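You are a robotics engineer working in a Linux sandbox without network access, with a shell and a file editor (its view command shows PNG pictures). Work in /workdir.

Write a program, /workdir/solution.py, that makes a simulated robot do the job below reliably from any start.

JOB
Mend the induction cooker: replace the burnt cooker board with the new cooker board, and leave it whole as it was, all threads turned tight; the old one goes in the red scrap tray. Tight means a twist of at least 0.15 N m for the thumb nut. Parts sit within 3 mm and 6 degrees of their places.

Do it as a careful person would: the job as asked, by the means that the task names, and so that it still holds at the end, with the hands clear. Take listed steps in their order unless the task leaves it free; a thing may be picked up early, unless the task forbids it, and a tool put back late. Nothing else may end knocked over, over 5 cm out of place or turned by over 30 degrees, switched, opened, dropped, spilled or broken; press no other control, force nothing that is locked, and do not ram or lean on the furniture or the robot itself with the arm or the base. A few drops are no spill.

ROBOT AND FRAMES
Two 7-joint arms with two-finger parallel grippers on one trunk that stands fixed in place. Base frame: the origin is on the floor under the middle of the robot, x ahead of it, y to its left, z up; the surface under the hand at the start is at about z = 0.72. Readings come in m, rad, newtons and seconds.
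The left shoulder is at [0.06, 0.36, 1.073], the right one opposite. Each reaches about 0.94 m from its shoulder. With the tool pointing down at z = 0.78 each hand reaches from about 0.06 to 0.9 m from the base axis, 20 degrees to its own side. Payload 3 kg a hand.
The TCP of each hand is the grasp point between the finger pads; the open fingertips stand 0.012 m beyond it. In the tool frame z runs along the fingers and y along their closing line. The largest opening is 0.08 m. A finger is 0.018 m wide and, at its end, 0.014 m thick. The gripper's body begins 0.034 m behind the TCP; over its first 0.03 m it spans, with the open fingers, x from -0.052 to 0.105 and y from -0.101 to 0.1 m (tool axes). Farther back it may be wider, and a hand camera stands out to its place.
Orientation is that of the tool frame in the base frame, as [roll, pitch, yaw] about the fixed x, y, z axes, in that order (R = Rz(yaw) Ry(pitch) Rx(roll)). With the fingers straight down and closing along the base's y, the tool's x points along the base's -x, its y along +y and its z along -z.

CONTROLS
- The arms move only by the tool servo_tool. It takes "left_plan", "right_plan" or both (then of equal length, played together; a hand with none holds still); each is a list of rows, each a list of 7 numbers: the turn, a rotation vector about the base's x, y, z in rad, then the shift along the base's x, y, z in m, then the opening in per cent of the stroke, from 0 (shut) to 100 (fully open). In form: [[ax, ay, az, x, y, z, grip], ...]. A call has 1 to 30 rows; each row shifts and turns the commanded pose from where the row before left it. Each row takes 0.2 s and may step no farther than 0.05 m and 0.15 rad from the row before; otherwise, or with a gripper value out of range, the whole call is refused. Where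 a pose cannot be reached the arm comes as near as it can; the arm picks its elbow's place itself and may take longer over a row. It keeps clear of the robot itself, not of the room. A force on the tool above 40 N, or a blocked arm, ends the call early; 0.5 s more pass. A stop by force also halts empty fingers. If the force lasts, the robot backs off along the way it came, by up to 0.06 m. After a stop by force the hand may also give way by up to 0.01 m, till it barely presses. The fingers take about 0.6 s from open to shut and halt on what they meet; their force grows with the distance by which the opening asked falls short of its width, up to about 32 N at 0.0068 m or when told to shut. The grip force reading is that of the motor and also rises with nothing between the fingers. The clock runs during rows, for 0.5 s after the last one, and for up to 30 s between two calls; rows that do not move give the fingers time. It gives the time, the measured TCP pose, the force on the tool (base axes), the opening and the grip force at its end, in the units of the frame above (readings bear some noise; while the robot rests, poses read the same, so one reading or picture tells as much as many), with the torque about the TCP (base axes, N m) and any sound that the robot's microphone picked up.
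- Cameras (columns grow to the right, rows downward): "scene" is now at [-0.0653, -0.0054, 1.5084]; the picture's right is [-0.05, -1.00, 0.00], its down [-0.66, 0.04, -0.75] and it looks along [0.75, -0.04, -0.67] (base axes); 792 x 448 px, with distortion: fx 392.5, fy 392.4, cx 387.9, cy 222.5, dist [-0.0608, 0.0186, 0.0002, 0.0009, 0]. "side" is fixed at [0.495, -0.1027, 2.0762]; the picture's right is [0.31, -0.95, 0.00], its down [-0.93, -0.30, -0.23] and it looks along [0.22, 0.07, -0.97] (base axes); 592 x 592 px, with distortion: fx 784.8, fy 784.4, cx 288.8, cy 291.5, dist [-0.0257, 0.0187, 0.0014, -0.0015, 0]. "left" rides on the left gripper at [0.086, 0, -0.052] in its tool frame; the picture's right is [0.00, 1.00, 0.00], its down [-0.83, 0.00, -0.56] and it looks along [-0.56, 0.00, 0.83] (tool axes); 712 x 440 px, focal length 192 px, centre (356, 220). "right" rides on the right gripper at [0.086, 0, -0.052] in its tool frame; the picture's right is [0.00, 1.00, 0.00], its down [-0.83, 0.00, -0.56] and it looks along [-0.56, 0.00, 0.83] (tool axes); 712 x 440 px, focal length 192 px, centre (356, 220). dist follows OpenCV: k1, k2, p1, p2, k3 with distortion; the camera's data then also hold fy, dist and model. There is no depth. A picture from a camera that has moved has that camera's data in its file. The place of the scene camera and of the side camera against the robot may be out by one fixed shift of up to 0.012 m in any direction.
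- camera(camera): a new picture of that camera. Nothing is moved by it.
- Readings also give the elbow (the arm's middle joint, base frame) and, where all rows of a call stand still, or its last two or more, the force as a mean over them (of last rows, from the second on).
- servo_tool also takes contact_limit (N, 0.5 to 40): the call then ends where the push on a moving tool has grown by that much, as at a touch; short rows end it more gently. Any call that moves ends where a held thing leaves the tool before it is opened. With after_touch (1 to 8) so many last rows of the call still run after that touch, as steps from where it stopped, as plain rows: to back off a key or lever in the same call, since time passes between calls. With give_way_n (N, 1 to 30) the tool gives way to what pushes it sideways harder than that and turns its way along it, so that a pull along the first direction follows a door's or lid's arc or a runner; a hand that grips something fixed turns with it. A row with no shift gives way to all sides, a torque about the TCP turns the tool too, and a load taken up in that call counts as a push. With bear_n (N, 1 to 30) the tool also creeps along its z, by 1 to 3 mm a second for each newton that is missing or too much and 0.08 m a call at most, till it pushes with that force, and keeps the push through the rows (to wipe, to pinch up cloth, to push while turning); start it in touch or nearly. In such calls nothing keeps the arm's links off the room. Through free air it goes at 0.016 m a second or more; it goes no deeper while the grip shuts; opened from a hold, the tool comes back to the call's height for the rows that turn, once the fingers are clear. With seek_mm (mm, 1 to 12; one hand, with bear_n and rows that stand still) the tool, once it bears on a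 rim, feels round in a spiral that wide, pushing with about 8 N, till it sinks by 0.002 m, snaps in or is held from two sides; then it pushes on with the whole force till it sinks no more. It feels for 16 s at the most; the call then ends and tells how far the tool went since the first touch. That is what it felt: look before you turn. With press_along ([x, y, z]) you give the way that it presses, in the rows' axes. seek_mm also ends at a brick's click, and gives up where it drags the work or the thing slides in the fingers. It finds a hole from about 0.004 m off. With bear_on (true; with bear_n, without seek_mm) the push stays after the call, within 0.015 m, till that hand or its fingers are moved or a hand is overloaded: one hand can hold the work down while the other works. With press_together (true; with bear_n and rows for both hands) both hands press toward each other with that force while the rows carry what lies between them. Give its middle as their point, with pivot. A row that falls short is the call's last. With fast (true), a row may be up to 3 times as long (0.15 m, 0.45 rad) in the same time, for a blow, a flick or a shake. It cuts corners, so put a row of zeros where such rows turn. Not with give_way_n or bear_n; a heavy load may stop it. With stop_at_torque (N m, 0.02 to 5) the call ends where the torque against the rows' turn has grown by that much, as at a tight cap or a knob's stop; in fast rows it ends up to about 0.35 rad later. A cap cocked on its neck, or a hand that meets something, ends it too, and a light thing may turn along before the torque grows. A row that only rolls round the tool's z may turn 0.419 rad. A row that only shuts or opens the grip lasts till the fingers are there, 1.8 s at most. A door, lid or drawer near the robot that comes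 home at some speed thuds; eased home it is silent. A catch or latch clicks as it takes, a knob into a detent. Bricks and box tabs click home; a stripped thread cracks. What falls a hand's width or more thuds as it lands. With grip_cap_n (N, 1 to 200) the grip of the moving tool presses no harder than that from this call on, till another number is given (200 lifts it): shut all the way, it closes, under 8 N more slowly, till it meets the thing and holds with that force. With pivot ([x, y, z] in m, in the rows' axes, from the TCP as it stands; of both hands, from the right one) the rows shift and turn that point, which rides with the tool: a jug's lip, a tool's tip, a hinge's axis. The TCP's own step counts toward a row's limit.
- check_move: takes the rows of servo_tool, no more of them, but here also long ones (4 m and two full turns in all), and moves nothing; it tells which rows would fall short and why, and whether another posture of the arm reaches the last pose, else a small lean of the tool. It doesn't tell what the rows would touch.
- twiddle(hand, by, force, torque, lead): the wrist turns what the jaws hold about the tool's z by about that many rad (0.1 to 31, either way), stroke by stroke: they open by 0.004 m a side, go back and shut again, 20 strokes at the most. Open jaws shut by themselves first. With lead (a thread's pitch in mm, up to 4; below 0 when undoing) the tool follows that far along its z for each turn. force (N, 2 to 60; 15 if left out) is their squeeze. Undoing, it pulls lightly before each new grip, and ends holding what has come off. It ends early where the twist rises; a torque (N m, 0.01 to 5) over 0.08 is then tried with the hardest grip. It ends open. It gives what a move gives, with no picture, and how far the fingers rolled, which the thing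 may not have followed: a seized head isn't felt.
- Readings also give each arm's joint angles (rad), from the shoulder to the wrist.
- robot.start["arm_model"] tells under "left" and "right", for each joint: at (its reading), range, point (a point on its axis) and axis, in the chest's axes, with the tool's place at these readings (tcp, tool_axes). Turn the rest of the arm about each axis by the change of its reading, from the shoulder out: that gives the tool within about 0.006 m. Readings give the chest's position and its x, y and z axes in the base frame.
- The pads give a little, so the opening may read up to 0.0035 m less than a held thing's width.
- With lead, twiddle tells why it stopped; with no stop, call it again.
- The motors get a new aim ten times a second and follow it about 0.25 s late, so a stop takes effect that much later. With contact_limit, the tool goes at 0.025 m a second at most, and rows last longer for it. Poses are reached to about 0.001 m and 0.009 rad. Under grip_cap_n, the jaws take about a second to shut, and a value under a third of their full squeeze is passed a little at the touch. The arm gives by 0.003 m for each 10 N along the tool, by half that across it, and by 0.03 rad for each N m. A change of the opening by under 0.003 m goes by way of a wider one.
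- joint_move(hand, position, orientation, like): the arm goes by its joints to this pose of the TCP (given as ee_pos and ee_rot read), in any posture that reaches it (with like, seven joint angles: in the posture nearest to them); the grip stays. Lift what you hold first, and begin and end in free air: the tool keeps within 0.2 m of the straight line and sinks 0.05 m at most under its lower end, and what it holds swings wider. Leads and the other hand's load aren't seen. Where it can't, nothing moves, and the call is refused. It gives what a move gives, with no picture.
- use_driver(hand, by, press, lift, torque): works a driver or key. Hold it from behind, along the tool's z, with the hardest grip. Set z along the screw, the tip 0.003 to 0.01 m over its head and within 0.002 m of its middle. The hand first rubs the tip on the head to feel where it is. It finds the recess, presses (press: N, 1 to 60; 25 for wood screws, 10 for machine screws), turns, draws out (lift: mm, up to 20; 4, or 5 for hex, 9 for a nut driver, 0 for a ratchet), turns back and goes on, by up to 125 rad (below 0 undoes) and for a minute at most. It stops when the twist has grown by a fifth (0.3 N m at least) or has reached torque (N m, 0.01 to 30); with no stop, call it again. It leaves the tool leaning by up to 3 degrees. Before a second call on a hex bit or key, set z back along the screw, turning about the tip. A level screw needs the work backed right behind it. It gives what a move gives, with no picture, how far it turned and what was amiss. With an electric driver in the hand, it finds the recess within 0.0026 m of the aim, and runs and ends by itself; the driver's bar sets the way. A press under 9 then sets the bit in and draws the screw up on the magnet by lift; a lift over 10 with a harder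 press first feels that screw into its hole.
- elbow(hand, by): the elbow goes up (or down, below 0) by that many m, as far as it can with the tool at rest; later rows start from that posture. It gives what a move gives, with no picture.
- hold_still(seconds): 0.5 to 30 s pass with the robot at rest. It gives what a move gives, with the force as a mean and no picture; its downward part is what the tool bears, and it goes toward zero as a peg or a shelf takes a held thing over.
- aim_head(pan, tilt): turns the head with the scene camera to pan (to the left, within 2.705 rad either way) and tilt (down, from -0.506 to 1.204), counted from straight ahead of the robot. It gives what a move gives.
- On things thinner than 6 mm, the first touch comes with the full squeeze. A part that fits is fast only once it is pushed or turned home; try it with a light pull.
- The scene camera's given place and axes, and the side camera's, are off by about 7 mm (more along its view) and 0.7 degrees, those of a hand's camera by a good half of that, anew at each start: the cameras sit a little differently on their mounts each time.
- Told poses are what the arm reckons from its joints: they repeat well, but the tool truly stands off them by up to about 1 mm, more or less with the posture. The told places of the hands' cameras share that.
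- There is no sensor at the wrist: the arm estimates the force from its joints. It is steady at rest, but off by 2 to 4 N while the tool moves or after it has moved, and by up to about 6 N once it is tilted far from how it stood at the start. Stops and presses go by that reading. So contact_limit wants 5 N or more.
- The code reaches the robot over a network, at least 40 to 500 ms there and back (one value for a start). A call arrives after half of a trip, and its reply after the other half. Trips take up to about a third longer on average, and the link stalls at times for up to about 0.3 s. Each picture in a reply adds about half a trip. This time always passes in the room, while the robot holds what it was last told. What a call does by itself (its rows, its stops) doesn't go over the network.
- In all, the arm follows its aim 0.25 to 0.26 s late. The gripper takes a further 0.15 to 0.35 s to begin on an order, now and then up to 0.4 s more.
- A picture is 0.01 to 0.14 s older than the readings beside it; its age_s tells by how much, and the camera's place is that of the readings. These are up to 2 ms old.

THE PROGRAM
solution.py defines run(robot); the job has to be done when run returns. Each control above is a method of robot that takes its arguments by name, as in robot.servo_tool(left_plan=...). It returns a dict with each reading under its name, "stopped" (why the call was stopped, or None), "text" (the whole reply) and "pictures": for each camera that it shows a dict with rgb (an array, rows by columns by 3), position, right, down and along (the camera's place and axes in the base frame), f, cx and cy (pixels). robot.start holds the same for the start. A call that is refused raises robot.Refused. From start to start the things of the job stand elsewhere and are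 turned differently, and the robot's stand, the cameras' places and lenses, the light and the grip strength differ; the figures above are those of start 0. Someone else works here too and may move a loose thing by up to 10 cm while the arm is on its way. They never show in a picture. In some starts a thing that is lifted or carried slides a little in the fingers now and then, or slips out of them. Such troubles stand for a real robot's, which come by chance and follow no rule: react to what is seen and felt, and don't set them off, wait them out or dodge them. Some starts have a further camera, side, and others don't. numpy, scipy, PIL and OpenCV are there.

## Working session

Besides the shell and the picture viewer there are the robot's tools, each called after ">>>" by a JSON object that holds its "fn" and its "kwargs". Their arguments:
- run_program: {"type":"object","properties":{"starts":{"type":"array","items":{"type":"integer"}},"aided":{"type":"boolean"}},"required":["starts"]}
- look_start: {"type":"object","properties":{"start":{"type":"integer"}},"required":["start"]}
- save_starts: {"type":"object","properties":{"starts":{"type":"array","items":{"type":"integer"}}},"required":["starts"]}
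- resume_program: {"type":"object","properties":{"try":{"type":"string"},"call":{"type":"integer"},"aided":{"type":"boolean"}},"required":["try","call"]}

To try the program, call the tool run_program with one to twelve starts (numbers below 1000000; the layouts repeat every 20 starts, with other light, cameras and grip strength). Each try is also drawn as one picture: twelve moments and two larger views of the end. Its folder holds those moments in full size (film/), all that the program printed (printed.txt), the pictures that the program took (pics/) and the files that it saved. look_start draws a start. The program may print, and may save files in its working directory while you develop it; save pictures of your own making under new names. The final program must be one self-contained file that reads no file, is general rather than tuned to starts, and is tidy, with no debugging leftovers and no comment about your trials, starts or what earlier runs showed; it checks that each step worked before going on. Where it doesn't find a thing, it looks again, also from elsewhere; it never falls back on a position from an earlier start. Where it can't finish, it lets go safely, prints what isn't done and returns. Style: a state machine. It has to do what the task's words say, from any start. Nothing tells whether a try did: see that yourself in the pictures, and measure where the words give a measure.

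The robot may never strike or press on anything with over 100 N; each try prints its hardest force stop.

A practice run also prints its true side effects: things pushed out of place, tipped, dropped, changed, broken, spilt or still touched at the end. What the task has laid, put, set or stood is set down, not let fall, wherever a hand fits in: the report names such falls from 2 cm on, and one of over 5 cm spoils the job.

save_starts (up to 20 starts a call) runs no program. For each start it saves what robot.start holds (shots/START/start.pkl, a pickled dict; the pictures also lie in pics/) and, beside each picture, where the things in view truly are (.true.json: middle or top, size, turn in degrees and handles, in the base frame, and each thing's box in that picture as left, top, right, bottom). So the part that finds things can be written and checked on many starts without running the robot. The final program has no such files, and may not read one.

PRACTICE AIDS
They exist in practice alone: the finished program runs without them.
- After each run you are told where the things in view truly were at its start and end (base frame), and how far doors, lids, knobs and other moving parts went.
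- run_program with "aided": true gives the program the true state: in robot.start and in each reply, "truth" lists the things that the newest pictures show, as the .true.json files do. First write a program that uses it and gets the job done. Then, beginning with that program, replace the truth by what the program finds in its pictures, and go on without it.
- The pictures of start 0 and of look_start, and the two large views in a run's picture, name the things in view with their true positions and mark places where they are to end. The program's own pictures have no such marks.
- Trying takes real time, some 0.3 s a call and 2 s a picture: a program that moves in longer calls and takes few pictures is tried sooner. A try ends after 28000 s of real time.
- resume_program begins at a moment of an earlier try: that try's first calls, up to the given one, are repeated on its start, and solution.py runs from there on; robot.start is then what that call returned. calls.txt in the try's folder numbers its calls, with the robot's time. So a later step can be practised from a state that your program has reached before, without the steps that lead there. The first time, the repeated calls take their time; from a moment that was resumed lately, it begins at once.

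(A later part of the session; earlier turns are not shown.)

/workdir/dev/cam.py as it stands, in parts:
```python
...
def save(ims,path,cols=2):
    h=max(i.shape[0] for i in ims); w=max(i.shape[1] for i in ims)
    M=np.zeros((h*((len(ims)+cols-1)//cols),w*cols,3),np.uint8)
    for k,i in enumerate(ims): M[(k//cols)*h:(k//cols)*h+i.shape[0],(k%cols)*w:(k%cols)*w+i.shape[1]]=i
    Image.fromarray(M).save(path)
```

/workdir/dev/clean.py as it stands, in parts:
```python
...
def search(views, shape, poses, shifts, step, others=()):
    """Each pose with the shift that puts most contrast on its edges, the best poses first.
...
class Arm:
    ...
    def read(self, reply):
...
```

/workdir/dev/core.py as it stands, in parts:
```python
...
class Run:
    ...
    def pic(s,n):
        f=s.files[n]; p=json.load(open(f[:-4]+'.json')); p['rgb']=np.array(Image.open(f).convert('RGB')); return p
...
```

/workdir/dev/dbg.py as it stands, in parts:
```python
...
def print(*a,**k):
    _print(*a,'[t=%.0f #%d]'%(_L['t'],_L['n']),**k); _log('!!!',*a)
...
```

```bash
cd /workdir && for s in 60 61 63 65 68 69; do echo == $s; grep -h "!!!\|> drag\|=====\|see .* nut True" runs/023_start$s/dbg.txt | awk '/> drag/{print prev; print; d=1; next} /see/{prev=$0; if(d){print; d=0}; next} /!!!/{print}' | cut -c1-170; done
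```

```text
== 60
 205.5 #97 !!! DROP right thumb nut 116 -101
 208.8 #99 !!! While trying to unscrew the right thumb nut: practice drop
 220.6 #105   see right thumb nut True (787.0 -94.1 726.5 y0.0 t0.0) 0.91/0.55 [103, 105] true(787 -95 727 y130 t0)
 220.6 #105 > drag right right thumb nut
 248.6 #114   see right thumb nut True (773.7 -85.3 726.4 y0.0 t0.0) 0.87/0.55 [112, 114] true(774 -86 727 y131 t0)
 400.8 #181 !!! DROP front thumb nut -92 30
 403.9 #183 !!! While trying to unscrew the front thumb nut: practice drop
 415.6 #189   see front thumb nut True (581.3 40.8 726.4 y0.0 t0.0) 0.79/0.55 [187, 189] true(581 40 727 y133 t0)
 415.6 #189 > drag right front thumb nut
 441.1 #198   see front thumb nut True (586.6 36.7 726.8 y0.0 t0.0) 0.84/0.55 [196, 198] true(587 36 727 y133 t0)
 441.1 #198   see front thumb nut True (586.6 36.7 726.8 y0.0 t0.0) 0.84/0.55 [196, 198] true(587 36 727 y133 t0)
 441.1 #198 > drag right front thumb nut
 466.5 #207   see front thumb nut True (581.9 32.9 726.8 y0.0 t0.0) 0.82/0.55 [205, 207] true(582 32 727 y133 t0)
 476.3 #211 !!! While trying to lay the fallen front thumb nut aside: the front thumb nut lies where the fingers cannot get at it
 583.2 #255 !!! DROP left thumb nut -8 103
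 586.5 #257 !!! While trying to unscrew the left thumb nut: practice drop
 596.5 #263   see left thumb nut True (667.8 109.0 725.7 y0.0 t0.0) 0.86/0.55 [261, 263] true(668 110 727 y129 t0)
 596.5 #263 > drag left left thumb nut
 622.6 #272   see left thumb nut True (677.2 104.2 725.4 y0.0 t0.0) 0.87/0.55 [270, 272] true(677 105 727 y128 t0)
== 61
 187.1 #101 !!! DROP right thumb nut -92 -100
 189.7 #103 !!! While trying to unscrew the right thumb nut: practice drop
 327.7 #176 !!! DROP front thumb nut -92 30
 330.3 #178 !!! While trying to unscrew the front thumb nut: practice drop
 348.0 #186   see front thumb nut True (579.8 43.0 727.0 y-0.1 t11.1) 0.75/0.55 [182, 184, 186] true(581 42 725 y132 t15)
 348.0 #186 > drag right front thumb nut
 379.0 #197   see front thumb nut True (584.5 41.5 725.8 y0.0 t0.0) 0.77/0.55 [193, 195, 197] true(585 41 727 y131 t0)
 379.0 #197   see front thumb nut True (584.5 41.5 725.8 y0.0 t0.0) 0.77/0.55 [193, 195, 197] true(585 41 727 y131 t0)
 379.0 #197 > drag right front thumb nut
 410.9 #207   see front thumb nut True (584.2 38.1 727.0 y0.0 t0.0) 0.81/0.55 [203, 205, 207] true(585 38 727 y131 t0)
 418.6 #211 !!! While trying to lay the fallen front thumb nut aside: the front thumb nut lies where the fingers cannot get at it
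 513.0 #258 !!! DROP left thumb nut -8 103
 515.7 #260 !!! While trying to unscrew the left thumb nut: practice drop
 524.4 #266   see left thumb nut True (666.3 115.4 727.5 y0.0 t0.0) 0.82/0.55 [264, 266] true(666 115 727 y128 t0)
 524.4 #266 > drag left left thumb nut
 547.8 #275   see left thumb nut True (673.0 111.9 726.3 y0.0 t0.0) 0.80/0.55 [273, 275] true(673 111 727 y127 t0)
 547.8 #275   see left thumb nut True (673.0 111.9 726.3 y0.0 t0.0) 0.80/0.55 [273, 275] true(673 111 727 y127 t0)
 547.8 #275 > drag left left thumb nut
 570.4 #284   see left thumb nut True (679.1 107.0 726.1 y0.0 t0.0) 0.79/0.55 [282, 284] true(679 107 727 y127 t0)
 570.4 #284   see left thumb nut True (679.1 107.0 726.1 y0.0 t0.0) 0.79/0.55 [282, 284] true(679 107 727 y127 t0)
 570.4 #284 > drag left left thumb nut
 591.4 #293   see left thumb nut True (679.1 107.5 726.9 y0.0 t0.0) 0.74/0.55 [291, 293] true(679 107 727 y127 t0)
 740.0 #377 !!! While trying to put the burnt board in the tray: something is in the way of the burnt board
== 63
 207.2 #100 !!! DROP right thumb nut 116 -101
 210.5 #102 !!! While trying to unscrew the right thumb nut: practice drop
 222.1 #108   see right thumb nut True (789.0 -94.2 726.5 y0.0 t0.0) 0.83/0.55 [106, 108] true(790 -94 727 y123 t0)
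 222.1 #108 > drag right right thumb nut
 244.9 #116   see right thumb nut True (788.9 -94.3 726.6 y0.0 t0.0) 0.85/0.55 [114, 116] true(790 -94 727 y123 t0)
 244.9 #116   see right thumb nut True (788.9 -94.3 726.6 y0.0 t0.0) 0.85/0.55 [114, 116] true(790 -94 727 y123 t0)
 244.9 #116 > drag right right thumb nut
 266.8 #124   see right thumb nut True (788.9 -94.3 726.6 y0.0 t0.0) 0.84/0.55 [122, 124] true(790 -94 727 y123 t0)
 276.1 #128 !!! While trying to lay the fallen right thumb nut aside: the right thumb nut lies where the fingers cannot get at it
 384.9 #175 !!! DROP front thumb nut -120 106
 388.5 #177 !!! While trying to unscrew the front thumb nut: practice drop
 403.7 #184   see front thumb nut True (564.3 121.4 740.4 y-42.8 t98.3) 0.75/0.55 [182, 184] true(570 116 724 y147 t102)
 403.7 #184 > drag left front thumb nut
 433.3 #196   see front thumb nut True (586.8 108.4 744.8 y172.3 t151.0) 0.78/0.55 [194, 196] true(583 109 727 y165 t150)
 597.9 #267 !!! DROP left thumb nut -90 100
 601.2 #269 !!! While trying to unscrew the left thumb nut: practice drop
 620.7 #279 !!! While trying to lay the fallen left thumb nut aside: the left thumb nut lies where the fingers cannot get at it
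 686.5 #309   see left thumb nut True (583.9 110.0 726.4 y0.0 t0.0) 0.85/0.55 [307, 309] true(584 109 727 y128 t0)
 691.8 #310 > drag right right thumb nut
 714.4 #318   see right thumb nut True (788.6 -93.1 726.8 y0.0 t0.0) 0.84/0.55 [316, 318] true(790 -93 727 y124 t0)
 714.4 #318   see right thumb nut True (788.6 -93.1 726.8 y0.0 t0.0) 0.84/0.55 [316, 318] true(790 -93 727 y124 t0)
 714.4 #318 > drag right right thumb nut
 737.0 #326   see right thumb nut True (785.5 -86.4 726.4 y0.0 t0.0) 0.89/0.55 [324, 326] true(787 -86 727 y124 t0)
 746.0 #330 !!! While trying to lay the fallen right thumb nut aside: the right thumb nut lies where the fingers cannot get at it
 843.9 #379   see right thumb nut True (785.7 -86.0 726.3 y0.0 t0.0) 0.88/0.55 [377, 379] true(787 -86 727 y124 t0)
 843.9 #379 > drag right right thumb nut
 873.1 #388   see right thumb nut True (780.2 -80.3 726.6 y0.0 t0.0) 0.87/0.55 [386, 388] true(781 -80 727 y123 t0)
== 65
 189.6 #97 !!! DROP right thumb nut -92 -100
 192.6 #99 !!! While trying to unscrew the right thumb nut: practice drop
 338.7 #174 !!! DROP front thumb nut -92 30
 341.7 #176 !!! While trying to unscrew the front thumb nut: practice drop
 352.1 #182   see front thumb nut True (582.1 41.4 726.2 y0.0 t0.0) 0.89/0.55 [180, 182] true(583 41 727 y132 t0)
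 352.1 #182 > drag right front thumb nut
 375.4 #191   see front thumb nut True (586.2 38.1 726.3 y0.0 t0.0) 0.93/0.55 [189, 191] true(587 38 727 y132 t0)
 375.4 #191   see front thumb nut True (586.2 38.1 726.3 y0.0 t0.0) 0.93/0.55 [189, 191] true(587 38 727 y132 t0)
 375.4 #191 > drag right front thumb nut
 396.3 #200   see front thumb nut True (586.5 38.2 726.8 y0.0 t0.0) 0.92/0.55 [198, 200] true(587 38 727 y132 t0)
 405.5 #204 !!! While trying to lay the fallen front thumb nut aside: the front thumb nut lies where the fingers cannot get at it
 505.2 #252 !!! DROP left thumb nut 116 101
 508.2 #254 !!! While trying to unscrew the left thumb nut: practice drop
 516.9 #260   see left thumb nut True (791.0 110.2 726.2 y0.0 t0.0) 0.92/0.55 [258, 260] true(791 110 727 y128 t0)
 516.9 #260 > drag left left thumb nut
 535.8 #265 !!! While trying to lay the fallen left thumb nut aside: the left arm fell short of its aim
 543.7 #271   see left thumb nut True (788.8 108.2 726.1 y0.0 t0.0) 0.93/0.55 [269, 271] true(788 108 727 y128 t0)
 543.7 #271   see left thumb nut True (788.8 108.2 726.1 y0.0 t0.0) 0.93/0.55 [269, 271] true(788 108 727 y128 t0)
 543.7 #271 > drag left left thumb nut
 569.2 #280   see left thumb nut True (780.1 98.7 726.3 y0.0 t0.0) 0.89/0.55 [278, 280] true(780 98 727 y128 t0)
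 569.2 #280   see left thumb nut True (780.1 98.7 726.3 y0.0 t0.0) 0.89/0.55 [278, 280] true(780 98 727 y128 t0)
 569.2 #280 > drag left left thumb nut
 592.0 #289   see left thumb nut True (776.8 98.3 726.2 y0.0 t0.0) 0.87/0.55 [287, 289] true(776 98 727 y129 t0)
== 68
 183.5 #103 !!! DROP right thumb nut -92 -100
 186.4 #105 !!! While trying to unscrew the right thumb nut: practice drop
 320.7 #178 !!! DROP front thumb nut -120 106
 323.3 #180 !!! While trying to unscrew the front thumb nut: practice drop
 337.8 #188   see front thumb nut True (563.0 117.1 744.7 y-96.0 t150.4) 0.79/0.55 [185, 188] true(564 113 726 y-167 t148)
 337.8 #188 > drag left front thumb nut
 360.1 #197   see front thumb nut True (567.6 117.7 744.8 y-93.4 t149.7) 0.77/0.55 [195, 197] true(568 114 725 y-164 t148)
 360.1 #197   see front thumb nut True (567.6 117.7 744.8 y-93.4 t149.7) 0.77/0.55 [195, 197] true(568 114 725 y-164 t148)
 360.1 #197 > drag left front thumb nut
 382.0 #206   see front thumb nut True (577.8 114.2 745.2 y-129.3 t143.7) 0.82/0.55 [204, 206] true(575 112 726 y-151 t143)
 389.1 #210 !!! While trying to lay the fallen front thumb nut aside: the front thumb nut lies where the fingers cannot get at it
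 481.9 #255 !!! DROP left thumb nut -90 100
 484.7 #257 !!! While trying to unscrew the left thumb nut: practice drop
 493.4 #263   see left thumb nut True (572.2 118.5 744.7 y-125.6 t151.5) 0.86/0.55 [261, 263] true(571 115 725 y-152 t151)
 493.4 #263 > drag left left thumb nut
 517.4 #272   see left thumb nut True (573.0 117.4 744.6 y-99.4 t150.0) 0.90/0.55 [270, 272] true(573 114 725 y-133 t151)
 517.4 #272   see left thumb nut True (573.0 117.4 744.6 y-99.4 t150.0) 0.90/0.55 [270, 272] true(573 114 725 y-133 t151)
 517.4 #272 > drag left left thumb nut
 540.9 #281   see left thumb nut True (582.0 111.3 744.8 y-166.2 t148.5) 0.84/0.55 [279, 281] true(579 110 725 y-130 t147)
 549.3 #285 !!! While trying to lay the fallen left thumb nut aside: the left thumb nut lies where the fingers cannot get at it
 734.1 #360 !!! While trying to find the left thumb nut: the left thumb nut is not to be seen
 738.8 #361 > drag left front thumb nut
 762.7 #370   see front thumb nut True (581.3 112.8 745.2 y-153.9 t151.4) 0.82/0.55 [368, 370] true(579 111 725 y-131 t151)
 778.5 #378 !!! While trying to lay the fallen front thumb nut aside: the hand met something on its way down
 774.4 #376   see front thumb nut True (581.3 112.5 744.8 y-151.6 t150.0) 0.83/0.40 [376] true(579 111 725 y-131 t151)
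 781.9 #380 > drag left front thumb nut
 803.3 #389   see front thumb nut True (578.5 115.3 744.5 y-119.9 t150.3) 0.86/0.55 [387, 389] true(578 112 727 y-114 t150)
 803.3 #389   see front thumb nut True (578.5 115.3 744.5 y-119.9 t150.3) 0.86/0.55 [387, 389] true(578 112 727 y-114 t150)
 803.3 #389 > drag left front thumb nut
 825.4 #398   see front thumb nut True (583.0 111.5 744.7 y-130.6 t152.2) 0.88/0.55 [396, 398] true(581 110 725 y-109 t152)
 825.4 #398   see front thumb nut True (583.0 111.5 744.7 y-130.6 t152.2) 0.88/0.55 [396, 398] true(581 110 725 y-109 t152)
 825.4 #398 > drag left front thumb nut
 847.9 #407   see front thumb nut True (582.0 109.6 742.0 y-26.5 t178.3) 0.75/0.55 [405, 407] true(583 109 727 y-105 t180)
 854.9 #411 !!! While trying to lay the fallen front thumb nut aside: the front thumb nut lies where the fingers cannot get at it
 906.4 #444   see left thumb nut True (598.6 114.7 737.6 y-43.1 t88.6) 0.71/0.55 [442, 444] true(605 110 724 y138 t90)
 906.4 #444 > drag left front thumb nut
 929.8 #453   see front thumb nut True (582.0 109.2 741.5 y-35.4 t178.2) 0.78/0.55 [451, 453] true(583 109 727 y-105 t180)
 959.1 #465 !!! Not done: lay the fallen front thumb nut aside; lay the fallen left thumb nut aside; put the new board in its seat; put the coil in its seat; set the left
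== 69
 192.1 #101 !!! DROP right thumb nut -92 -100
 195.1 #103 !!! While trying to unscrew the right thumb nut: practice drop
 230.6 #119 !!! While trying to lay the fallen right thumb nut aside: the hand met something on its way down
 226.0 #117   see right thumb nut True (578.1 -90.4 725.6 y-0.0 t0.0) 0.83/0.50 [117] true(579 -91 727 y121 t0)
 234.2 #121 > drag right right thumb nut
 260.3 #130   see right thumb nut True (587.9 -85.1 726.3 y0.0 t0.0) 0.87/0.55 [128, 130] true(589 -85 727 y121 t0)
 260.3 #130   see right thumb nut True (587.9 -85.1 726.3 y0.0 t0.0) 0.87/0.55 [128, 130] true(589 -85 727 y121 t0)
 260.3 #130 > drag right right thumb nut
 288.3 #139   see right thumb nut True (599.2 -74.4 726.0 y0.0 t0.0) 0.82/0.55 [137, 139] true(600 -74 727 y121 t0)
 307.8 #150 !!! While trying to lay the fallen right thumb nut aside: the right thumb nut has slipped out of the fingers
 348.9 #171 !!! While trying to lay the fallen right thumb nut aside: the right thumb nut has slipped out of the fingers
 360.1 #179   see right thumb nut True (601.3 -67.4 726.9 y-154.2 t19.7) 0.70/0.55 [177, 179] true(598 -69 727 y130 t0)
 360.1 #179 > drag right right thumb nut
 390.2 #188   see right thumb nut True (601.2 -73.2 726.3 y0.0 t0.0) 0.85/0.55 [186, 188] true(602 -73 727 y130 t0)
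 528.4 #256 !!! DROP front thumb nut -93 -25
 531.5 #258 !!! While trying to unscrew the front thumb nut: practice drop
 542.1 #264   see front thumb nut True (582.5 -17.6 737.7 y-15.7 t90.6) 0.75/0.55 [262, 264] true(591 -19 722 y166 t90)
 542.1 #264 > drag right front thumb nut
 570.0 #273   see front thumb nut True (582.0 -25.4 737.8 y-14.7 t89.8) 0.80/0.55 [271, 273] true(591 -27 727 y166 t90)
 570.0 #273   see front thumb nut True (582.0 -25.4 737.8 y-14.7 t89.8) 0.80/0.55 [271, 273] true(591 -27 727 y166 t90)
 570.0 #273 > drag right front thumb nut
 598.3 #282   see front thumb nut True (587.0 -36.7 737.9 y-16.1 t90.0) 0.77/0.55 [280, 282] true(595 -38 727 y166 t90)
 598.3 #282   see front thumb nut True (587.0 -36.7 737.9 y-16.1 t90.0) 0.77/0.55 [280, 282] true(595 -38 727 y166 t90)
 598.3 #282 > drag right front thumb nut
 625.5 #291   see front thumb nut True (586.7 -43.5 738.0 y-14.7 t89.6) 0.78/0.55 [289, 291] true(595 -45 722 y165 t90)
 649.1 #303 !!! While trying to lay the fallen front thumb nut aside: stopped in row 17 (right hand): the held thing left the tool
 765.7 #358 !!! DROP left thumb nut 116 101
 768.5 #360 !!! While trying to unscrew the left thumb nut: practice drop
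 777.8 #366   see left thumb nut True (789.1 107.8 726.5 y0.0 t0.0) 0.87/0.55 [364, 366] true(790 107 727 y114 t0)
 777.8 #366 > drag left left thumb nut
 794.6 #371 !!! While trying to lay the fallen left thumb nut aside: the left arm fell short of its aim
 804.4 #377   see left thumb nut True (788.5 107.0 726.3 y0.0 t0.0) 0.91/0.55 [375, 377] true(789 107 727 y114 t0)
 804.4 #377   see left thumb nut True (788.5 107.0 726.3 y0.0 t0.0) 0.91/0.55 [375, 377] true(789 107 727 y114 t0)
 804.4 #377 > drag left left thumb nut
 828.9 #386   see left thumb nut True (781.9 97.6 726.6 y154.2 t8.8) 0.88/0.55 [384, 386] true(781 98 727 y115 t0)
 932.5 #443 !!! While trying to put the burnt board in the tray: the hand met something on its way down
```

```bash
cd /workdir && sed -n '/#366 > drag/,/#377 /p' runs/023_start69/dbg.txt | cut -c1-220 | head -30; echo; grep "see cooker True" runs/023_start69/dbg.txt | awk '{print $1,$2,$6,$7,$9}' | awk 'NR==1||($3!=a&&(substr($3,2)-substr(a,2))^2+($4-b)^2>4){print} {a=$3;b=$4}'; echo; sed -n '/#260 > drag/,/#266 /p' runs/023_start65/dbg.txt | cut -c1-220 | head -30
```

```text
 777.8 #366 > drag left left thumb nut
 781.5 #367    . l 7 [789.5, 108.2, 782.3] F [0.6, 2.2, 1.0] Tz -0.15 w 0.0
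 788.3 #368    . l 30 [789.3, 108.3, 761.7] F [-0.4, 1.0, 2.7] Tz -0.03 w 0.0
 790.1 #369    . l 13 [789.2, 108.3, 761.7] F [0.8, 0.8, 1.9] Tz -0.07 w 0.0 stopped in row 6 (left hand): the force on the tool changed by as much as was asked; the commanded pose now lies on the row's line, as far alon
 792.9 #370    . l 10 [775.8, 98.6, 754.1] F [2.0, 2.8, 5.7] Tz -0.06 w 0.0
 794.6 #371    . l 5 [773.8, 98.5, 780.5] F [0.8, 0.9, 0.6] Tz -0.11 w 0.0
 794.6 #371 !!! While trying to lay the fallen left thumb nut aside: the left arm fell short of its aim
 794.6 #371 > let_go right
 794.6 #371 > let_go left
 796.1 #372    . l 1 [773.9, 98.5, 780.5] F [0.8, 0.9, 1.1] Tz -0.14 w 0.008
 798.0 #373    . l 6 [773.9, 98.6, 839.5] F [0.6, 0.8, -0.8] Tz -0.1 w 0.008
 798.0 #373 > let_go right
 798.0 #373 > let_go left
 798.0 #373 > let_go right
 798.0 #373 > let_go left
 798.0 #373 ===== FIND left thumb nut | LOO LOO LOO MOU MOU LOO LOO LOS drawn 71
 798.0 #373 > locate left left thumb nut
 800.7 #374    . l 10 [789.0, 108.6, 839.8] F [0.5, 0.3, 1.0] Tz -0.08 w 0.08
 800.7 #375   see left thumb nut False None 0.00/0.77 [] true(789 107 727 y114 t0)
 804.4 #376    . l 12 [788.9, 108.4, 840.0] F [1.3, 2.0, 0.7] Tz -0.07 w 0.08
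 804.4 #377   see left thumb nut True (788.5 107.0 726.3 y0.0 t0.0) 0.91/0.55 [375, 377] true(789 107 727 y114 t0)

6.1 #4 (745.4 6.8 y-0.8
23.0 #16 (742.1 7.2 y-0.8
23.0 #16 (745.5 6.9 y-0.8
23.0 #16 (746.9 9.6 y-0.8
23.0 #16 (744.9 12.0 y-0.8
44.9 #30 (741.6 11.5 y-0.1
44.9 #30 (741.9 8.4 y-0.1
44.9 #30 (742.0 12.1 y-0.1
44.9 #30 (745.3 13.1 y-0.1
44.9 #30 (747.7 10.5 y-0.1
74.5 #45 (743.7 9.6 y-0.2
93.5 #53 (673.1 8.1 y-0.4

 516.9 #260 > drag left left thumb nut
 522.8 #261    . l 18 [791.3, 111.3, 781.7] F [0.5, 1.8, -1.0] Tz 0.15 w 0.0
 529.5 #262    . l 30 [791.5, 110.8, 762.4] F [-1.5, 1.5, 3.0] Tz 0.02 w 0.0
 531.5 #263    . l 13 [791.5, 110.8, 762.5] F [0.2, 1.2, 0.9] Tz 0.04 w 0.0 stopped in row 6 (left hand): the force on the tool changed by as much as was asked; the commanded pose now lies on the row's line, as far along
 534.1 #264    . l 10 [778.7, 101.8, 754.1] F [1.6, 3.5, 6.2] Tz 0.11 w 0.0
 535.8 #265    . l 5 [776.5, 101.0, 780.8] F [0.4, 0.5, -1.0] Tz 0.06 w 0.0
 535.8 #265 !!! While trying to lay the fallen left thumb nut aside: the left arm fell short of its aim
 535.8 #265 > let_go right
 535.8 #265 > let_go left
 537.1 #266    . l 1 [776.5, 101.2, 780.7] F [0.7, 0.7, -1.2] Tz 0.12 w 0.0081
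```

```bash
cd /workdir && sed -n '/ #366 /,/ #380 /p' runs/023_start61/dbg.txt | cut -c1-200 | head -50; echo; sed -n '/ #432 /,/ #446 /p' runs/023_start69/dbg.txt | cut -c1-200 | head -50
```

```text
 721.5 #366    . l 1 [745.4, 10.1, 773.0] F [-0.3, 1.4, -0.3] Tz 0.01 w 0.0535
 723.7 #367    . l 8 [745.8, 10.6, 751.4] F [1.0, -1.2, 3.4] Tz 0.0 w 0.0535
 725.4 #368    . l 1 [745.4, 10.7, 751.4] F [1.6, -0.7, 1.3] Tz 0.0 w 0.0396
 727.7 #369    . l 8 [745.6, 11.1, 766.5] F [1.6, -0.2, -3.4] Tz -0.18 w 0.0396
 727.7 #370   see burnt board False (746.2 11.9 746.5 y0.1 t0.4) 0.47/0.50 [370] true(746 11 745 y0 t0)
 731.9 #371    . l 17 [814.8, 326.2, 805.4] F [1.5, -1.4, -1.5] Tz 0.01 w 0.0396
 731.9 #372   see burnt board True (814.4 327.3 784.8 y30.9 t0.0) 0.68/0.50 [372] true(815 326 784 y31 t0)
 731.9 #372   see tray True (813.7 327.0 719.3 y-149.4 t0.0) 1.00/0.50 [372] true(814 326 720 y31 t0)
 731.9 #372 > set_down left
 732.9 #373    . l 1 [814.6, 326.5, 805.2] F [1.8, -1.1, -2.4] Tz 0.06 w 0.0396
 732.9 #374   see burnt board True (814.5 327.5 784.3 y30.9 t0.0) 0.66/0.50 [374] true(815 326 783 y31 t0)
 733.9 #375    . l 1 [814.6, 326.5, 805.2] F [1.7, -1.3, -2.5] Tz 0.05 w 0.0396
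 738.0 #376    . l 18 [814.2, 326.5, 750.7] F [0.7, 0.5, -2.1] Tz -0.09 w 0.0396
 738.0 #376 > rest_height left
 740.0 #377    . l 16 [815.0, 326.2, 751.4] F [1.6, 0.2, -1.3] Tz -0.25 w 0.0396 stopped in row 7 (left hand): the force on the tool changed by as much as was asked; the commanded pose now lies on the
 740.0 #377 < rest_height 0.0065
 740.0 #377 !!! While trying to put the burnt board in the tray: something is in the way of the burnt board
 740.0 #377 > let_go right
 740.0 #377 > let_go left
 740.8 #378    . l 1 [815.0, 326.2, 751.4] F [2.1, -0.3, -0.5] Tz -0.2 w 0.0396
 740.8 #378 > lay_down left
 740.8 #378 > free_spot left burnt board
 740.8 #378 < free_spot [0.602 0.318]
 740.8 #378 > set_down left
 744.4 #379    . l 15 [601.0, 317.4, 804.1] F [0.7, 2.3, -1.6] Tz -0.08 w 0.0396
 744.4 #380   see burnt board True (600.8 317.9 777.3 y14.7 t0.0) 0.63/0.50 [380] true(601 317 776 y15 t1)

 912.2 #432   see burnt board True (743.3 7.3 730.7 y-0.8 t0.3) 0.70/0.50 [432] true(744 7 730 y-1 t0)
 913.5 #433    . l 1 [743.7, 7.4, 773.1] F [0.3, 1.7, 1.5] Tz 0.0 w 0.0535
 915.8 #434    . l 8 [743.4, 7.6, 751.3] F [0.7, 0.2, 1.2] Tz -0.06 w 0.0535
 917.1 #435    . l 1 [743.3, 7.6, 751.1] F [1.0, 1.2, -0.1] Tz -0.01 w 0.0396
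 919.4 #436    . l 8 [743.2, 7.3, 766.2] F [0.9, 2.1, -0.7] Tz -0.13 w 0.0392
 919.4 #437   see burnt board False (748.8 9.7 739.1 y-0.4 t2.0) 0.35/0.50 [437] true(744 7 732 y-1 t0)
 925.4 #438    . l 24 [793.3, 281.8, 804.1] F [0.3, -0.1, 0.0] Tz -0.09 w 0.0391
 925.4 #439   see burnt board False (792.5 283.8 777.0 y156.2 t1.7) 0.48/0.50 [439] true(795 286 758 y157 t10)
 925.4 #439   see tray True (793.7 286.4 719.2 y156.5 t0.2) 1.00/0.50 [439] true(795 286 720 y-24 t0)
 925.4 #439 > set_down left
 926.9 #440    . l 2 [793.8, 286.0, 804.3] F [-0.5, 1.0, 0.3] Tz 0.02 w 0.0391
 926.9 #441   see burnt board False (793.5 287.7 777.2 y156.3 t2.1) 0.45/0.50 [441] true(796 290 758 y157 t10)
 928.2 #442    . l 1 [793.9, 285.9, 804.5] F [0.0, 0.6, 0.2] Tz -0.02 w 0.0391
 932.5 #443    . l 18 [794.6, 285.4, 758.5] F [0.5, 1.5, -0.2] Tz -0.04 w 0.0392 stopped in row 18 (left hand): the force on the tool changed by as much as was asked; the commanded pose now lies on th
 932.5 #443 !!! While trying to put the burnt board in the tray: the hand met something on its way down
 932.5 #443 > let_go right
 932.5 #443 > let_go left
 933.4 #444    . l 1 [793.6, 285.2, 758.6] F [0.3, 1.5, 1.7] Tz 0.01 w 0.0392
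 933.4 #444 > lay_down left
 933.4 #444 > free_spot left burnt board
 933.4 #444 < free_spot [0.606 0.576]
 933.4 #444 > set_down left
 938.6 #445    . l 18 [603.6, 577.3, 804.5] F [0.6, 1.2, 0.0] Tz -0.22 w 0.0 stopped in row 18 (left hand): the held thing left the tool; the commanded pose is now the measured one
 939.5 #446    . l 1 [604.4, 576.9, 804.4] F [0.8, 1.5, 0.7] Tz -0.15 w 0.0 stopped in row 1 (left hand): the held thing left the tool; the commanded pose is now the measured one
```

```bash
cd /workdir && sed -n '/ #446 /,$p' runs/023_start69/dbg.txt | cut -c1-200 | head -70; grep "see cooker" runs/023_start69/dbg.txt | tail -3; python - <<'EOF'
exec(open('/workdir/dev/core.py').read())
R=Run('023_start61'); a=R.pic(374)['rgb']; R2=Run('023_start69'); b=R2.pic(437)['rgb']; c=R2.pic(439)['rgb']; d=R2.pic(366)['rgb']
Image.fromarray(np.vstack([np.hstack([a,d]),np.hstack([b,c])])).save('/tmp/a.png')
EOF
```

```text
 939.5 #446    . l 1 [604.4, 576.9, 804.4] F [0.8, 1.5, 0.7] Tz -0.15 w 0.0 stopped in row 1 (left hand): the held thing left the tool; the commanded pose is now the measured one
 939.5 #446 > let_go right
 939.5 #446 > let_go left
 940.4 #447    . l 1 [604.4, 577.0, 804.4] F [0.8, 1.4, 0.6] Tz -0.11 w 0.0
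 941.9 #448    . l 1 [604.4, 577.0, 804.4] F [1.0, 1.1, 0.6] Tz -0.1 w 0.008
 943.4 #449    . l 4 [604.4, 576.6, 839.8] F [1.4, 0.2, -0.5] Tz -0.11 w 0.008
 943.4 #449 > let_go right
 943.4 #449 > let_go left
 943.4 #449 ===== FIND burnt board | LOO LOO LOO LOS LOO LOO LOO LOO drawn 71
 943.4 #449 > locate left burnt board
 945.1 #450    . l 2 [605.2, 577.1, 839.8] F [0.1, 1.5, 0.9] Tz -0.04 w 0.08
 945.1 #451   see burnt board True (603.8 585.0 719.7 y99.8 t0.2) 0.85/0.72 [451] true(604 585 720 y100 t0)
 945.1 #451 ===== SCRAP burnt board | LOO LOO LOO LOO LOO LOO LOO LOO drawn 71
 945.1 #451 > locate left tray
 949.5 #452    . l 9 [793.7, 287.4, 840.3] F [0.8, 0.9, 1.0] Tz -0.1 w 0.08
 949.5 #453   see tray True (793.7 286.0 719.2 y156.5 t0.2) 1.00/0.50 [453] true(795 286 720 y-24 t0)
 949.5 #453 > locate left burnt board
 953.0 #454    . l 9 [604.8, 584.7, 839.8] F [1.2, 1.2, -0.4] Tz -0.04 w 0.08
 953.0 #455   see burnt board True (604.1 584.8 719.9 y99.8 t0.2) 0.85/0.50 [455] true(604 585 720 y100 t0)
 953.0 #455 > grip_for left burnt board
 953.0 #455 < grip_for (604.0 584.8 739.9 y62.1 t179.8) 0.0400 0.0540
 953.0 #455 > pick left burnt board
 956.0 #456    . l 6 [603.5, 585.1, 765.8] F [0.4, 1.8, -0.3] Tz -0.13 w 0.054
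 956.0 #457   see burnt board True (603.7 584.8 720.8 y99.9 t0.2) 0.73/0.50 [457] true(604 585 720 y100 t0)
 957.2 #458    . l 1 [603.8, 583.7, 763.7] F [0.1, 1.0, 0.6] Tz -0.15 w 0.054
 959.5 #459    . l 8 [604.2, 583.8, 741.4] F [0.4, 2.0, 0.7] Tz -0.01 w 0.054
 961.4 #460    . l 1 [604.3, 583.8, 741.6] F [0.0, 1.6, 1.3] Tz -0.13 w 0.0396
 963.7 #461    . l 8 [604.0, 584.4, 756.9] F [0.5, 1.1, -1.5] Tz -0.19 w 0.0396
 963.7 #462   see burnt board True (602.8 584.9 736.2 y99.9 t0.0) 0.58/0.50 [462] true(604 585 735 y100 t0)
 968.6 #463    . l 19 [794.8, 286.8, 804.3] F [0.3, 2.1, -1.7] Tz 0.02 w 0.0396
 968.6 #464   see burnt board True (793.9 287.0 783.5 y156.1 t0.0) 0.58/0.50 [464] true(795 287 783 y156 t0)
 968.6 #464   see tray True (793.7 286.2 719.3 y156.5 t0.2) 1.00/0.50 [464] true(795 286 720 y-24 t0)
 968.6 #464 > set_down left
 970.1 #465    . l 2 [794.7, 286.8, 804.3] F [0.3, 1.8, -1.0] Tz -0.08 w 0.0396
 970.1 #466   see burnt board True (794.0 287.2 783.7 y156.1 t0.0) 0.60/0.50 [466] true(795 287 783 y156 t0)
 971.4 #467    . l 1 [794.7, 286.8, 804.4] F [-0.1, 1.9, -0.9] Tz -0.15 w 0.0396
 975.7 #468    . l 18 [794.4, 287.2, 750.2] F [0.6, 2.1, -0.3] Tz 0.03 w 0.0396
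 975.7 #468 > rest_height left
 978.9 #469    . l 16 [794.5, 286.7, 745.3] F [0.2, 0.7, 2.7] Tz 0.0 w 0.0396 stopped in row 12 (left hand): the force on the tool changed by as much as was asked; the commanded pose now lies on the r
 978.9 #469 < rest_height 0.0008
 980.0 #470    . l 1 [794.5, 286.7, 745.3] F [1.2, 0.8, 2.2] Tz 0.02 w 0.0536
 981.7 #471    . l 5 [794.7, 287.0, 775.3] F [-0.1, 1.4, 0.1] Tz -0.14 w 0.0536
 981.7 #471 > locate left burnt board
 985.2 #472    . l 14 [794.0, 286.9, 840.6] F [0.3, 1.2, 1.2] Tz -0.1 w 0.0796
 985.2 #473   see burnt board True (793.7 287.3 725.0 y156.6 t0.2) 0.81/0.50 [473] true(795 287 724 y156 t0)
 985.2 #473 > locate left tray
 986.4 #474    . l 1 [793.8, 286.1, 840.2] F [1.0, 1.3, 1.7] Tz 0.0 w 0.0796
 986.4 #475   see tray True (794.0 286.0 719.3 y156.5 t0.2) 1.00/0.50 [475] true(795 286 720 y-24 t0)
 986.4 #475 ===== SEAT new board | LOO LOO LOO SCR LOO LOO LOO LOO drawn 71
 837.1 #390   see cooker True (672.2 7.9 719.9 y-0.7 t0.0) 0.98/0.50 [390] true(673 8 720 y-1 t0)
 875.1 #410   see cooker True (672.5 8.1 719.8 y-0.8 t0.0) 0.93/0.50 [410] true(673 8 720 y-1 t0)
 908.8 #430   see cooker True (672.4 8.0 719.8 y-0.6 t0.0) 0.98/0.50 [430] true(673 8 720 y-1 t0)
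```

View /tmp/a.png

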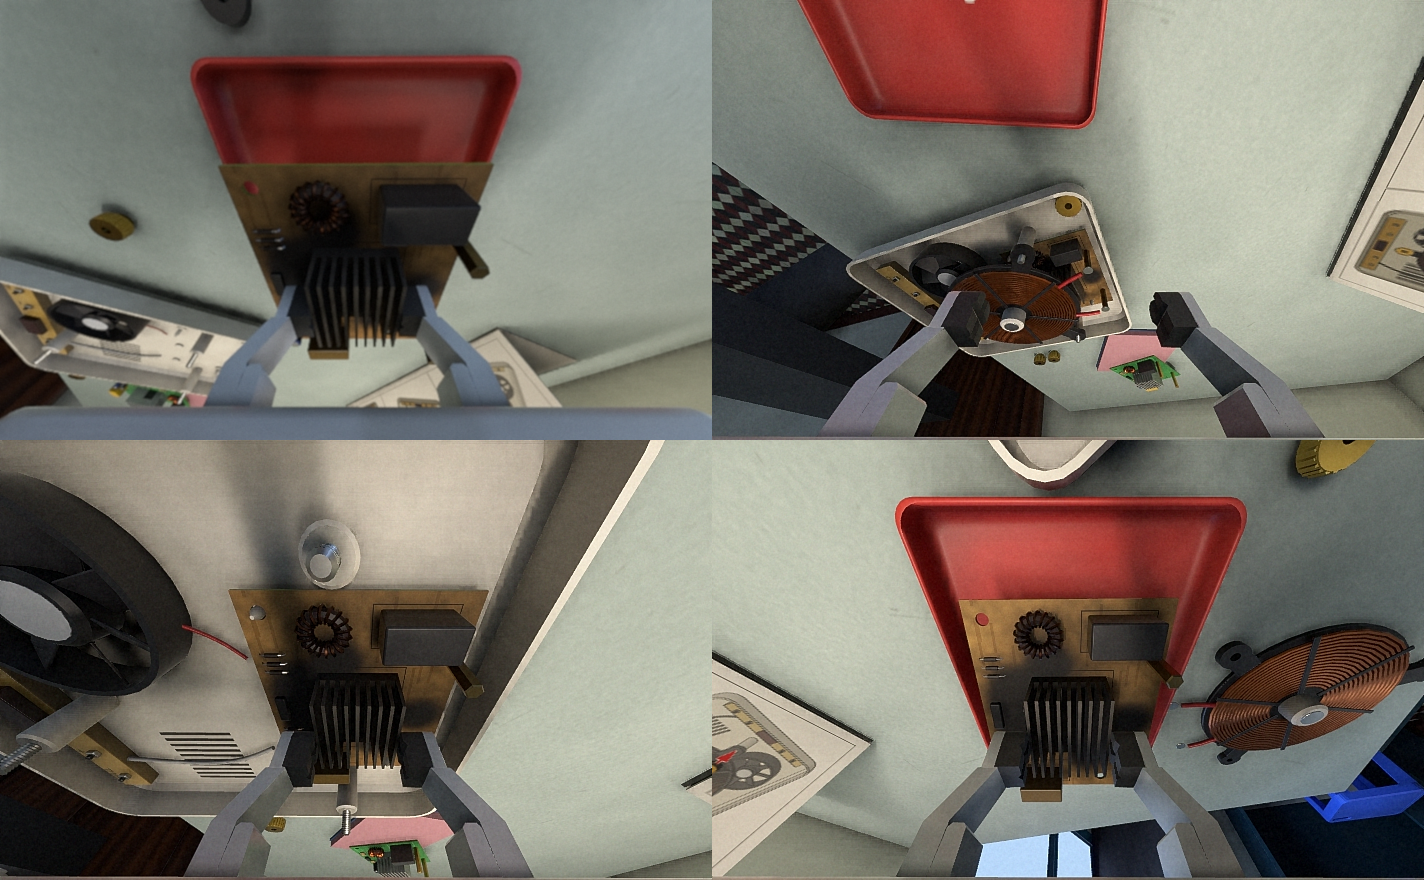

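```bash
cd /workdir && cat > dev/slides.py <<'EOF'
import re,glob,sys,math
NOM={'coil':(0.023,0.027),'burnt board':(0.038,0.041),'new board':(0.038,0.041)}
tot=0
for f in sorted(glob.glob('runs/0[12]*/dbg.txt')):
    if f[5:8]<sys.argv[1]: continue
    tcp=None; seq=[]; cur=None
    def flush():
        global seq,tot
        if seq:
            tot+=1; o=[s[1] for s in seq]
            base={'coil':21,'burnt board':21,'new board':21}.get(cur,16.5)
            if max(o)-base>3.5 or max(s[2] for s in seq)>3: print(f[5:16],cur,' '.join('#%s:%.0f/t%d%s'%s for s in seq[:9]))
        seq=[]
    for l in open(f):
        m=re.search(r'\. [lr] \d+ \[(.*?)\].* w ([\d.]+)',l)
        if m:
            tcp=[float(x) for x in m[1].split(',')]; w=float(m[2])
            if not(0.038<w<0.041 or 0.023<w<0.027 or 0.0205<w<0.0225): flush()
            continue
        m=re.search(r'#(\d+) +see (.*?) (True|False) .*true\((\S+) (\S+) (\S+) y\S+ t(\d+)',l)
        if m and tcp and m[2] not in('cooker','tray'):
            lo,hi=NOM.get(m[2],(0.0205,0.0225))
            if lo<w<hi and math.hypot(float(m[4])-tcp[0],float(m[5])-tcp[1])<20:
                cur=m[2]; seq.append((m[1],tcp[2]-float(m[6]),int(m[7]),'' if m[3]=='True' else 'X'))
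    flush()
print(tot,'holds')
EOF
python dev/slides.py 014 | cut -c1-190
```

```text
014_start13 coil #324:22/t0 #326:28/t0 #328:28/t0 #330:28/t0 #332:28/t0
014_start14 coil #343:21/t0 #345:25/t0 #348:24/t0 #350:25/t0 #352:25/t0
014_start4/ coil #242:47/t11 #244:24/t0
014_start4/ burnt board #262:22/t0 #264:28/t2 #266:26/t1
014_start4/ coil #341:22/t0 #343:25/t1 #346:23/t0
015_start21 new board #272:28/t5 #274:21/t0 #277:22/t0 #279:22/t0 #281:22/t0
015_start26 new board #270:28/t6 #272:20/t0 #275:21/t0 #277:20/t0 #279:21/t1 #281:20/t0 #283:20/t0
015_start27 new board #277:29/t7 #279:21/t0
015_start28 new board #282:27/t4 #284:21/t0 #287:22/t0 #289:21/t0 #291:22/t0 #293:21/t0
015_start36 new board #276:29/t6 #278:21/t0
015_start36 coil #324:22/t0 #326:28/t0 #328:28/t0 #330:28/t1 #332:28/t0 #334:28/t0 #336:28/t0
015_start39 new board #295:28/t8 #297:22/t1
015_start39 coil #358:23/t0 #360:28/t0 #362:28/t0 #364:28/t0 #366:28/t0 #368:27/t0
021_start42 coil #366:38/t7 #368:23/t0 #371:23/t0 #373:22/t0 #375:23/t0 #377:23/t0 #379:22/t0
021_start44 front thumb nut #175:14/t180 #177:24/t112
021_start44 coil #275:34/t5
021_start44 coil #291:30/t5 #293:24/t1
021_start44 new board #381:21/t0 #383:26/t1 #386:26/t1 #388:24/t0 #390:25/t0 #392:25/t0 #394:25/t0
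021_start44 right thumb nut #657:21/t90 #659:16/t22
021_start45 burnt board #290:35/t14 #292:20/t0 #294:20/t0
021_start45 front thumb nut #523:16/t0 #526:20/t1 #529:20/t1 #531:20/t1 #533:20/t0 #535:20/t1
021_start47 right thumb nut #82:18/t4 #84:20/t5 #90:22/t5
021_start47 right thumb nut #96:24/t5
021_start52 burnt board #316:32/t9 #318:22/t1 #320:21/t0
021_start53 burnt board #268:22/t0 #270:25/t1 #272:25/t0
021_start53 new board #317:30/t7 #319:21/t0
021_start58 burnt board #269:28/t7 #271:21/t1 #273:19/t0 #279:22/t2X
021_start58 burnt board #370:21/t0 #372:30/t2 #374:30/t1
021_start58 new board #395:21/t0 #397:26/t1 #400:26/t0 #402:25/t0 #404:26/t0
021_start58 coil #421:44/t10 #423:23/t1 #426:22/t0 #428:22/t0 #430:22/t0 #432:22/t0
021_start59 burnt board #414:34/t11 #416:22/t1 #418:22/t0
021_start59 new board #443:28/t8
021_start59 coil #543:22/t0 #545:26/t0 #548:25/t0 #550:26/t0
022_start41 burnt board #255:27/t5 #257:21/t1 #259:22/t1
022_start41 new board #280:28/t5
022_start41 new board #298:43/t22 #300:20/t0 #303:21/t0 #305:21/t0 #307:21/t1
022_start43 burnt board #255:32/t9X #257:22/t0 #259:22/t0
022_start43 new board #305:29/t6 #307:22/t0
022_start43 coil #367:40/t9 #369:23/t1 #372:22/t0
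022_start47 new board #269:30/t7
022_start47 new board #289:26/t4 #291:22/t0
022_start47 coil #352:44/t10 #357:22/t1 #360:22/t0 #362:22/t0
022_start58 right thumb nut #248:17/t180 #250:22/t135
022_start58 burnt board #292:27/t6 #294:22/t1 #296:21/t1
022_start58 coil #351:22/t0 #353:26/t0 #355:26/t0 #357:28/t1 #359:26/t0
022_start58 right thumb nut #570:16/t180 #572:21/t110
022_start62 burnt board #261:36/t14 #263:20/t0 #265:20/t0
022_start64 new board #321:46/t20 #323:22/t1 #326:21/t0 #328:20/t0 #330:21/t0 #332:21/t0
022_start66 new board #281:27/t6
022_start66 new board #302:45/t19 #304:26/t2 #307:25/t1 #309:25/t0 #311:25/t0 #313:25/t0 #315:24/t0
022_start67 new board #272:30/t7
022_start67 new board #292:27/t4 #294:21/t0
022_start70 burnt board #283:29/t6X #285:22/t0 #287:21/t0
022_start70 new board #324:30/t9 #326:21/t0 #329:21/t1 #331:20/t0 #333:21/t0 #335:21/t0
022_start74 coil #292:40/t10 #294:22/t0
022_start76 burnt board #259:30/t8X #261:26/t5 #263:26/t6
022_start76 new board #288:29/t6
022_start76 new board #308:30/t6 #310:22/t0
022_start79 coil #256:27/t3 #258:22/t0
022_start79 new board #298:27/t8 #300:21/t0
022_start79 left thumb nut #380:17/t180 #382:24/t111
023_start60 right thumb nut #125:22/t0 #127:21/t0
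023_start60 front thumb nut #328:21/t0 #330:22/t0
023_start61 right thumb nut #120:22/t0 #122:21/t0
023_start61 front thumb nut #349:22/t0 #351:23/t1
023_start61 burnt board #370:22/t0X #372:21/t0 #374:22/t0 #380:28/t1
023_start63 front thumb nut #212:24/t124X
023_start65 right thumb nut #116:21/t0 #118:22/t0
023_start65 front thumb nut #351:21/t1 #353:22/t1
023_start68 right thumb nut #122:22/t0 #124:22/t0
023_start69 burnt board #437:34/t0X #439:46/t10X #441:46/t10X
502 holds
```

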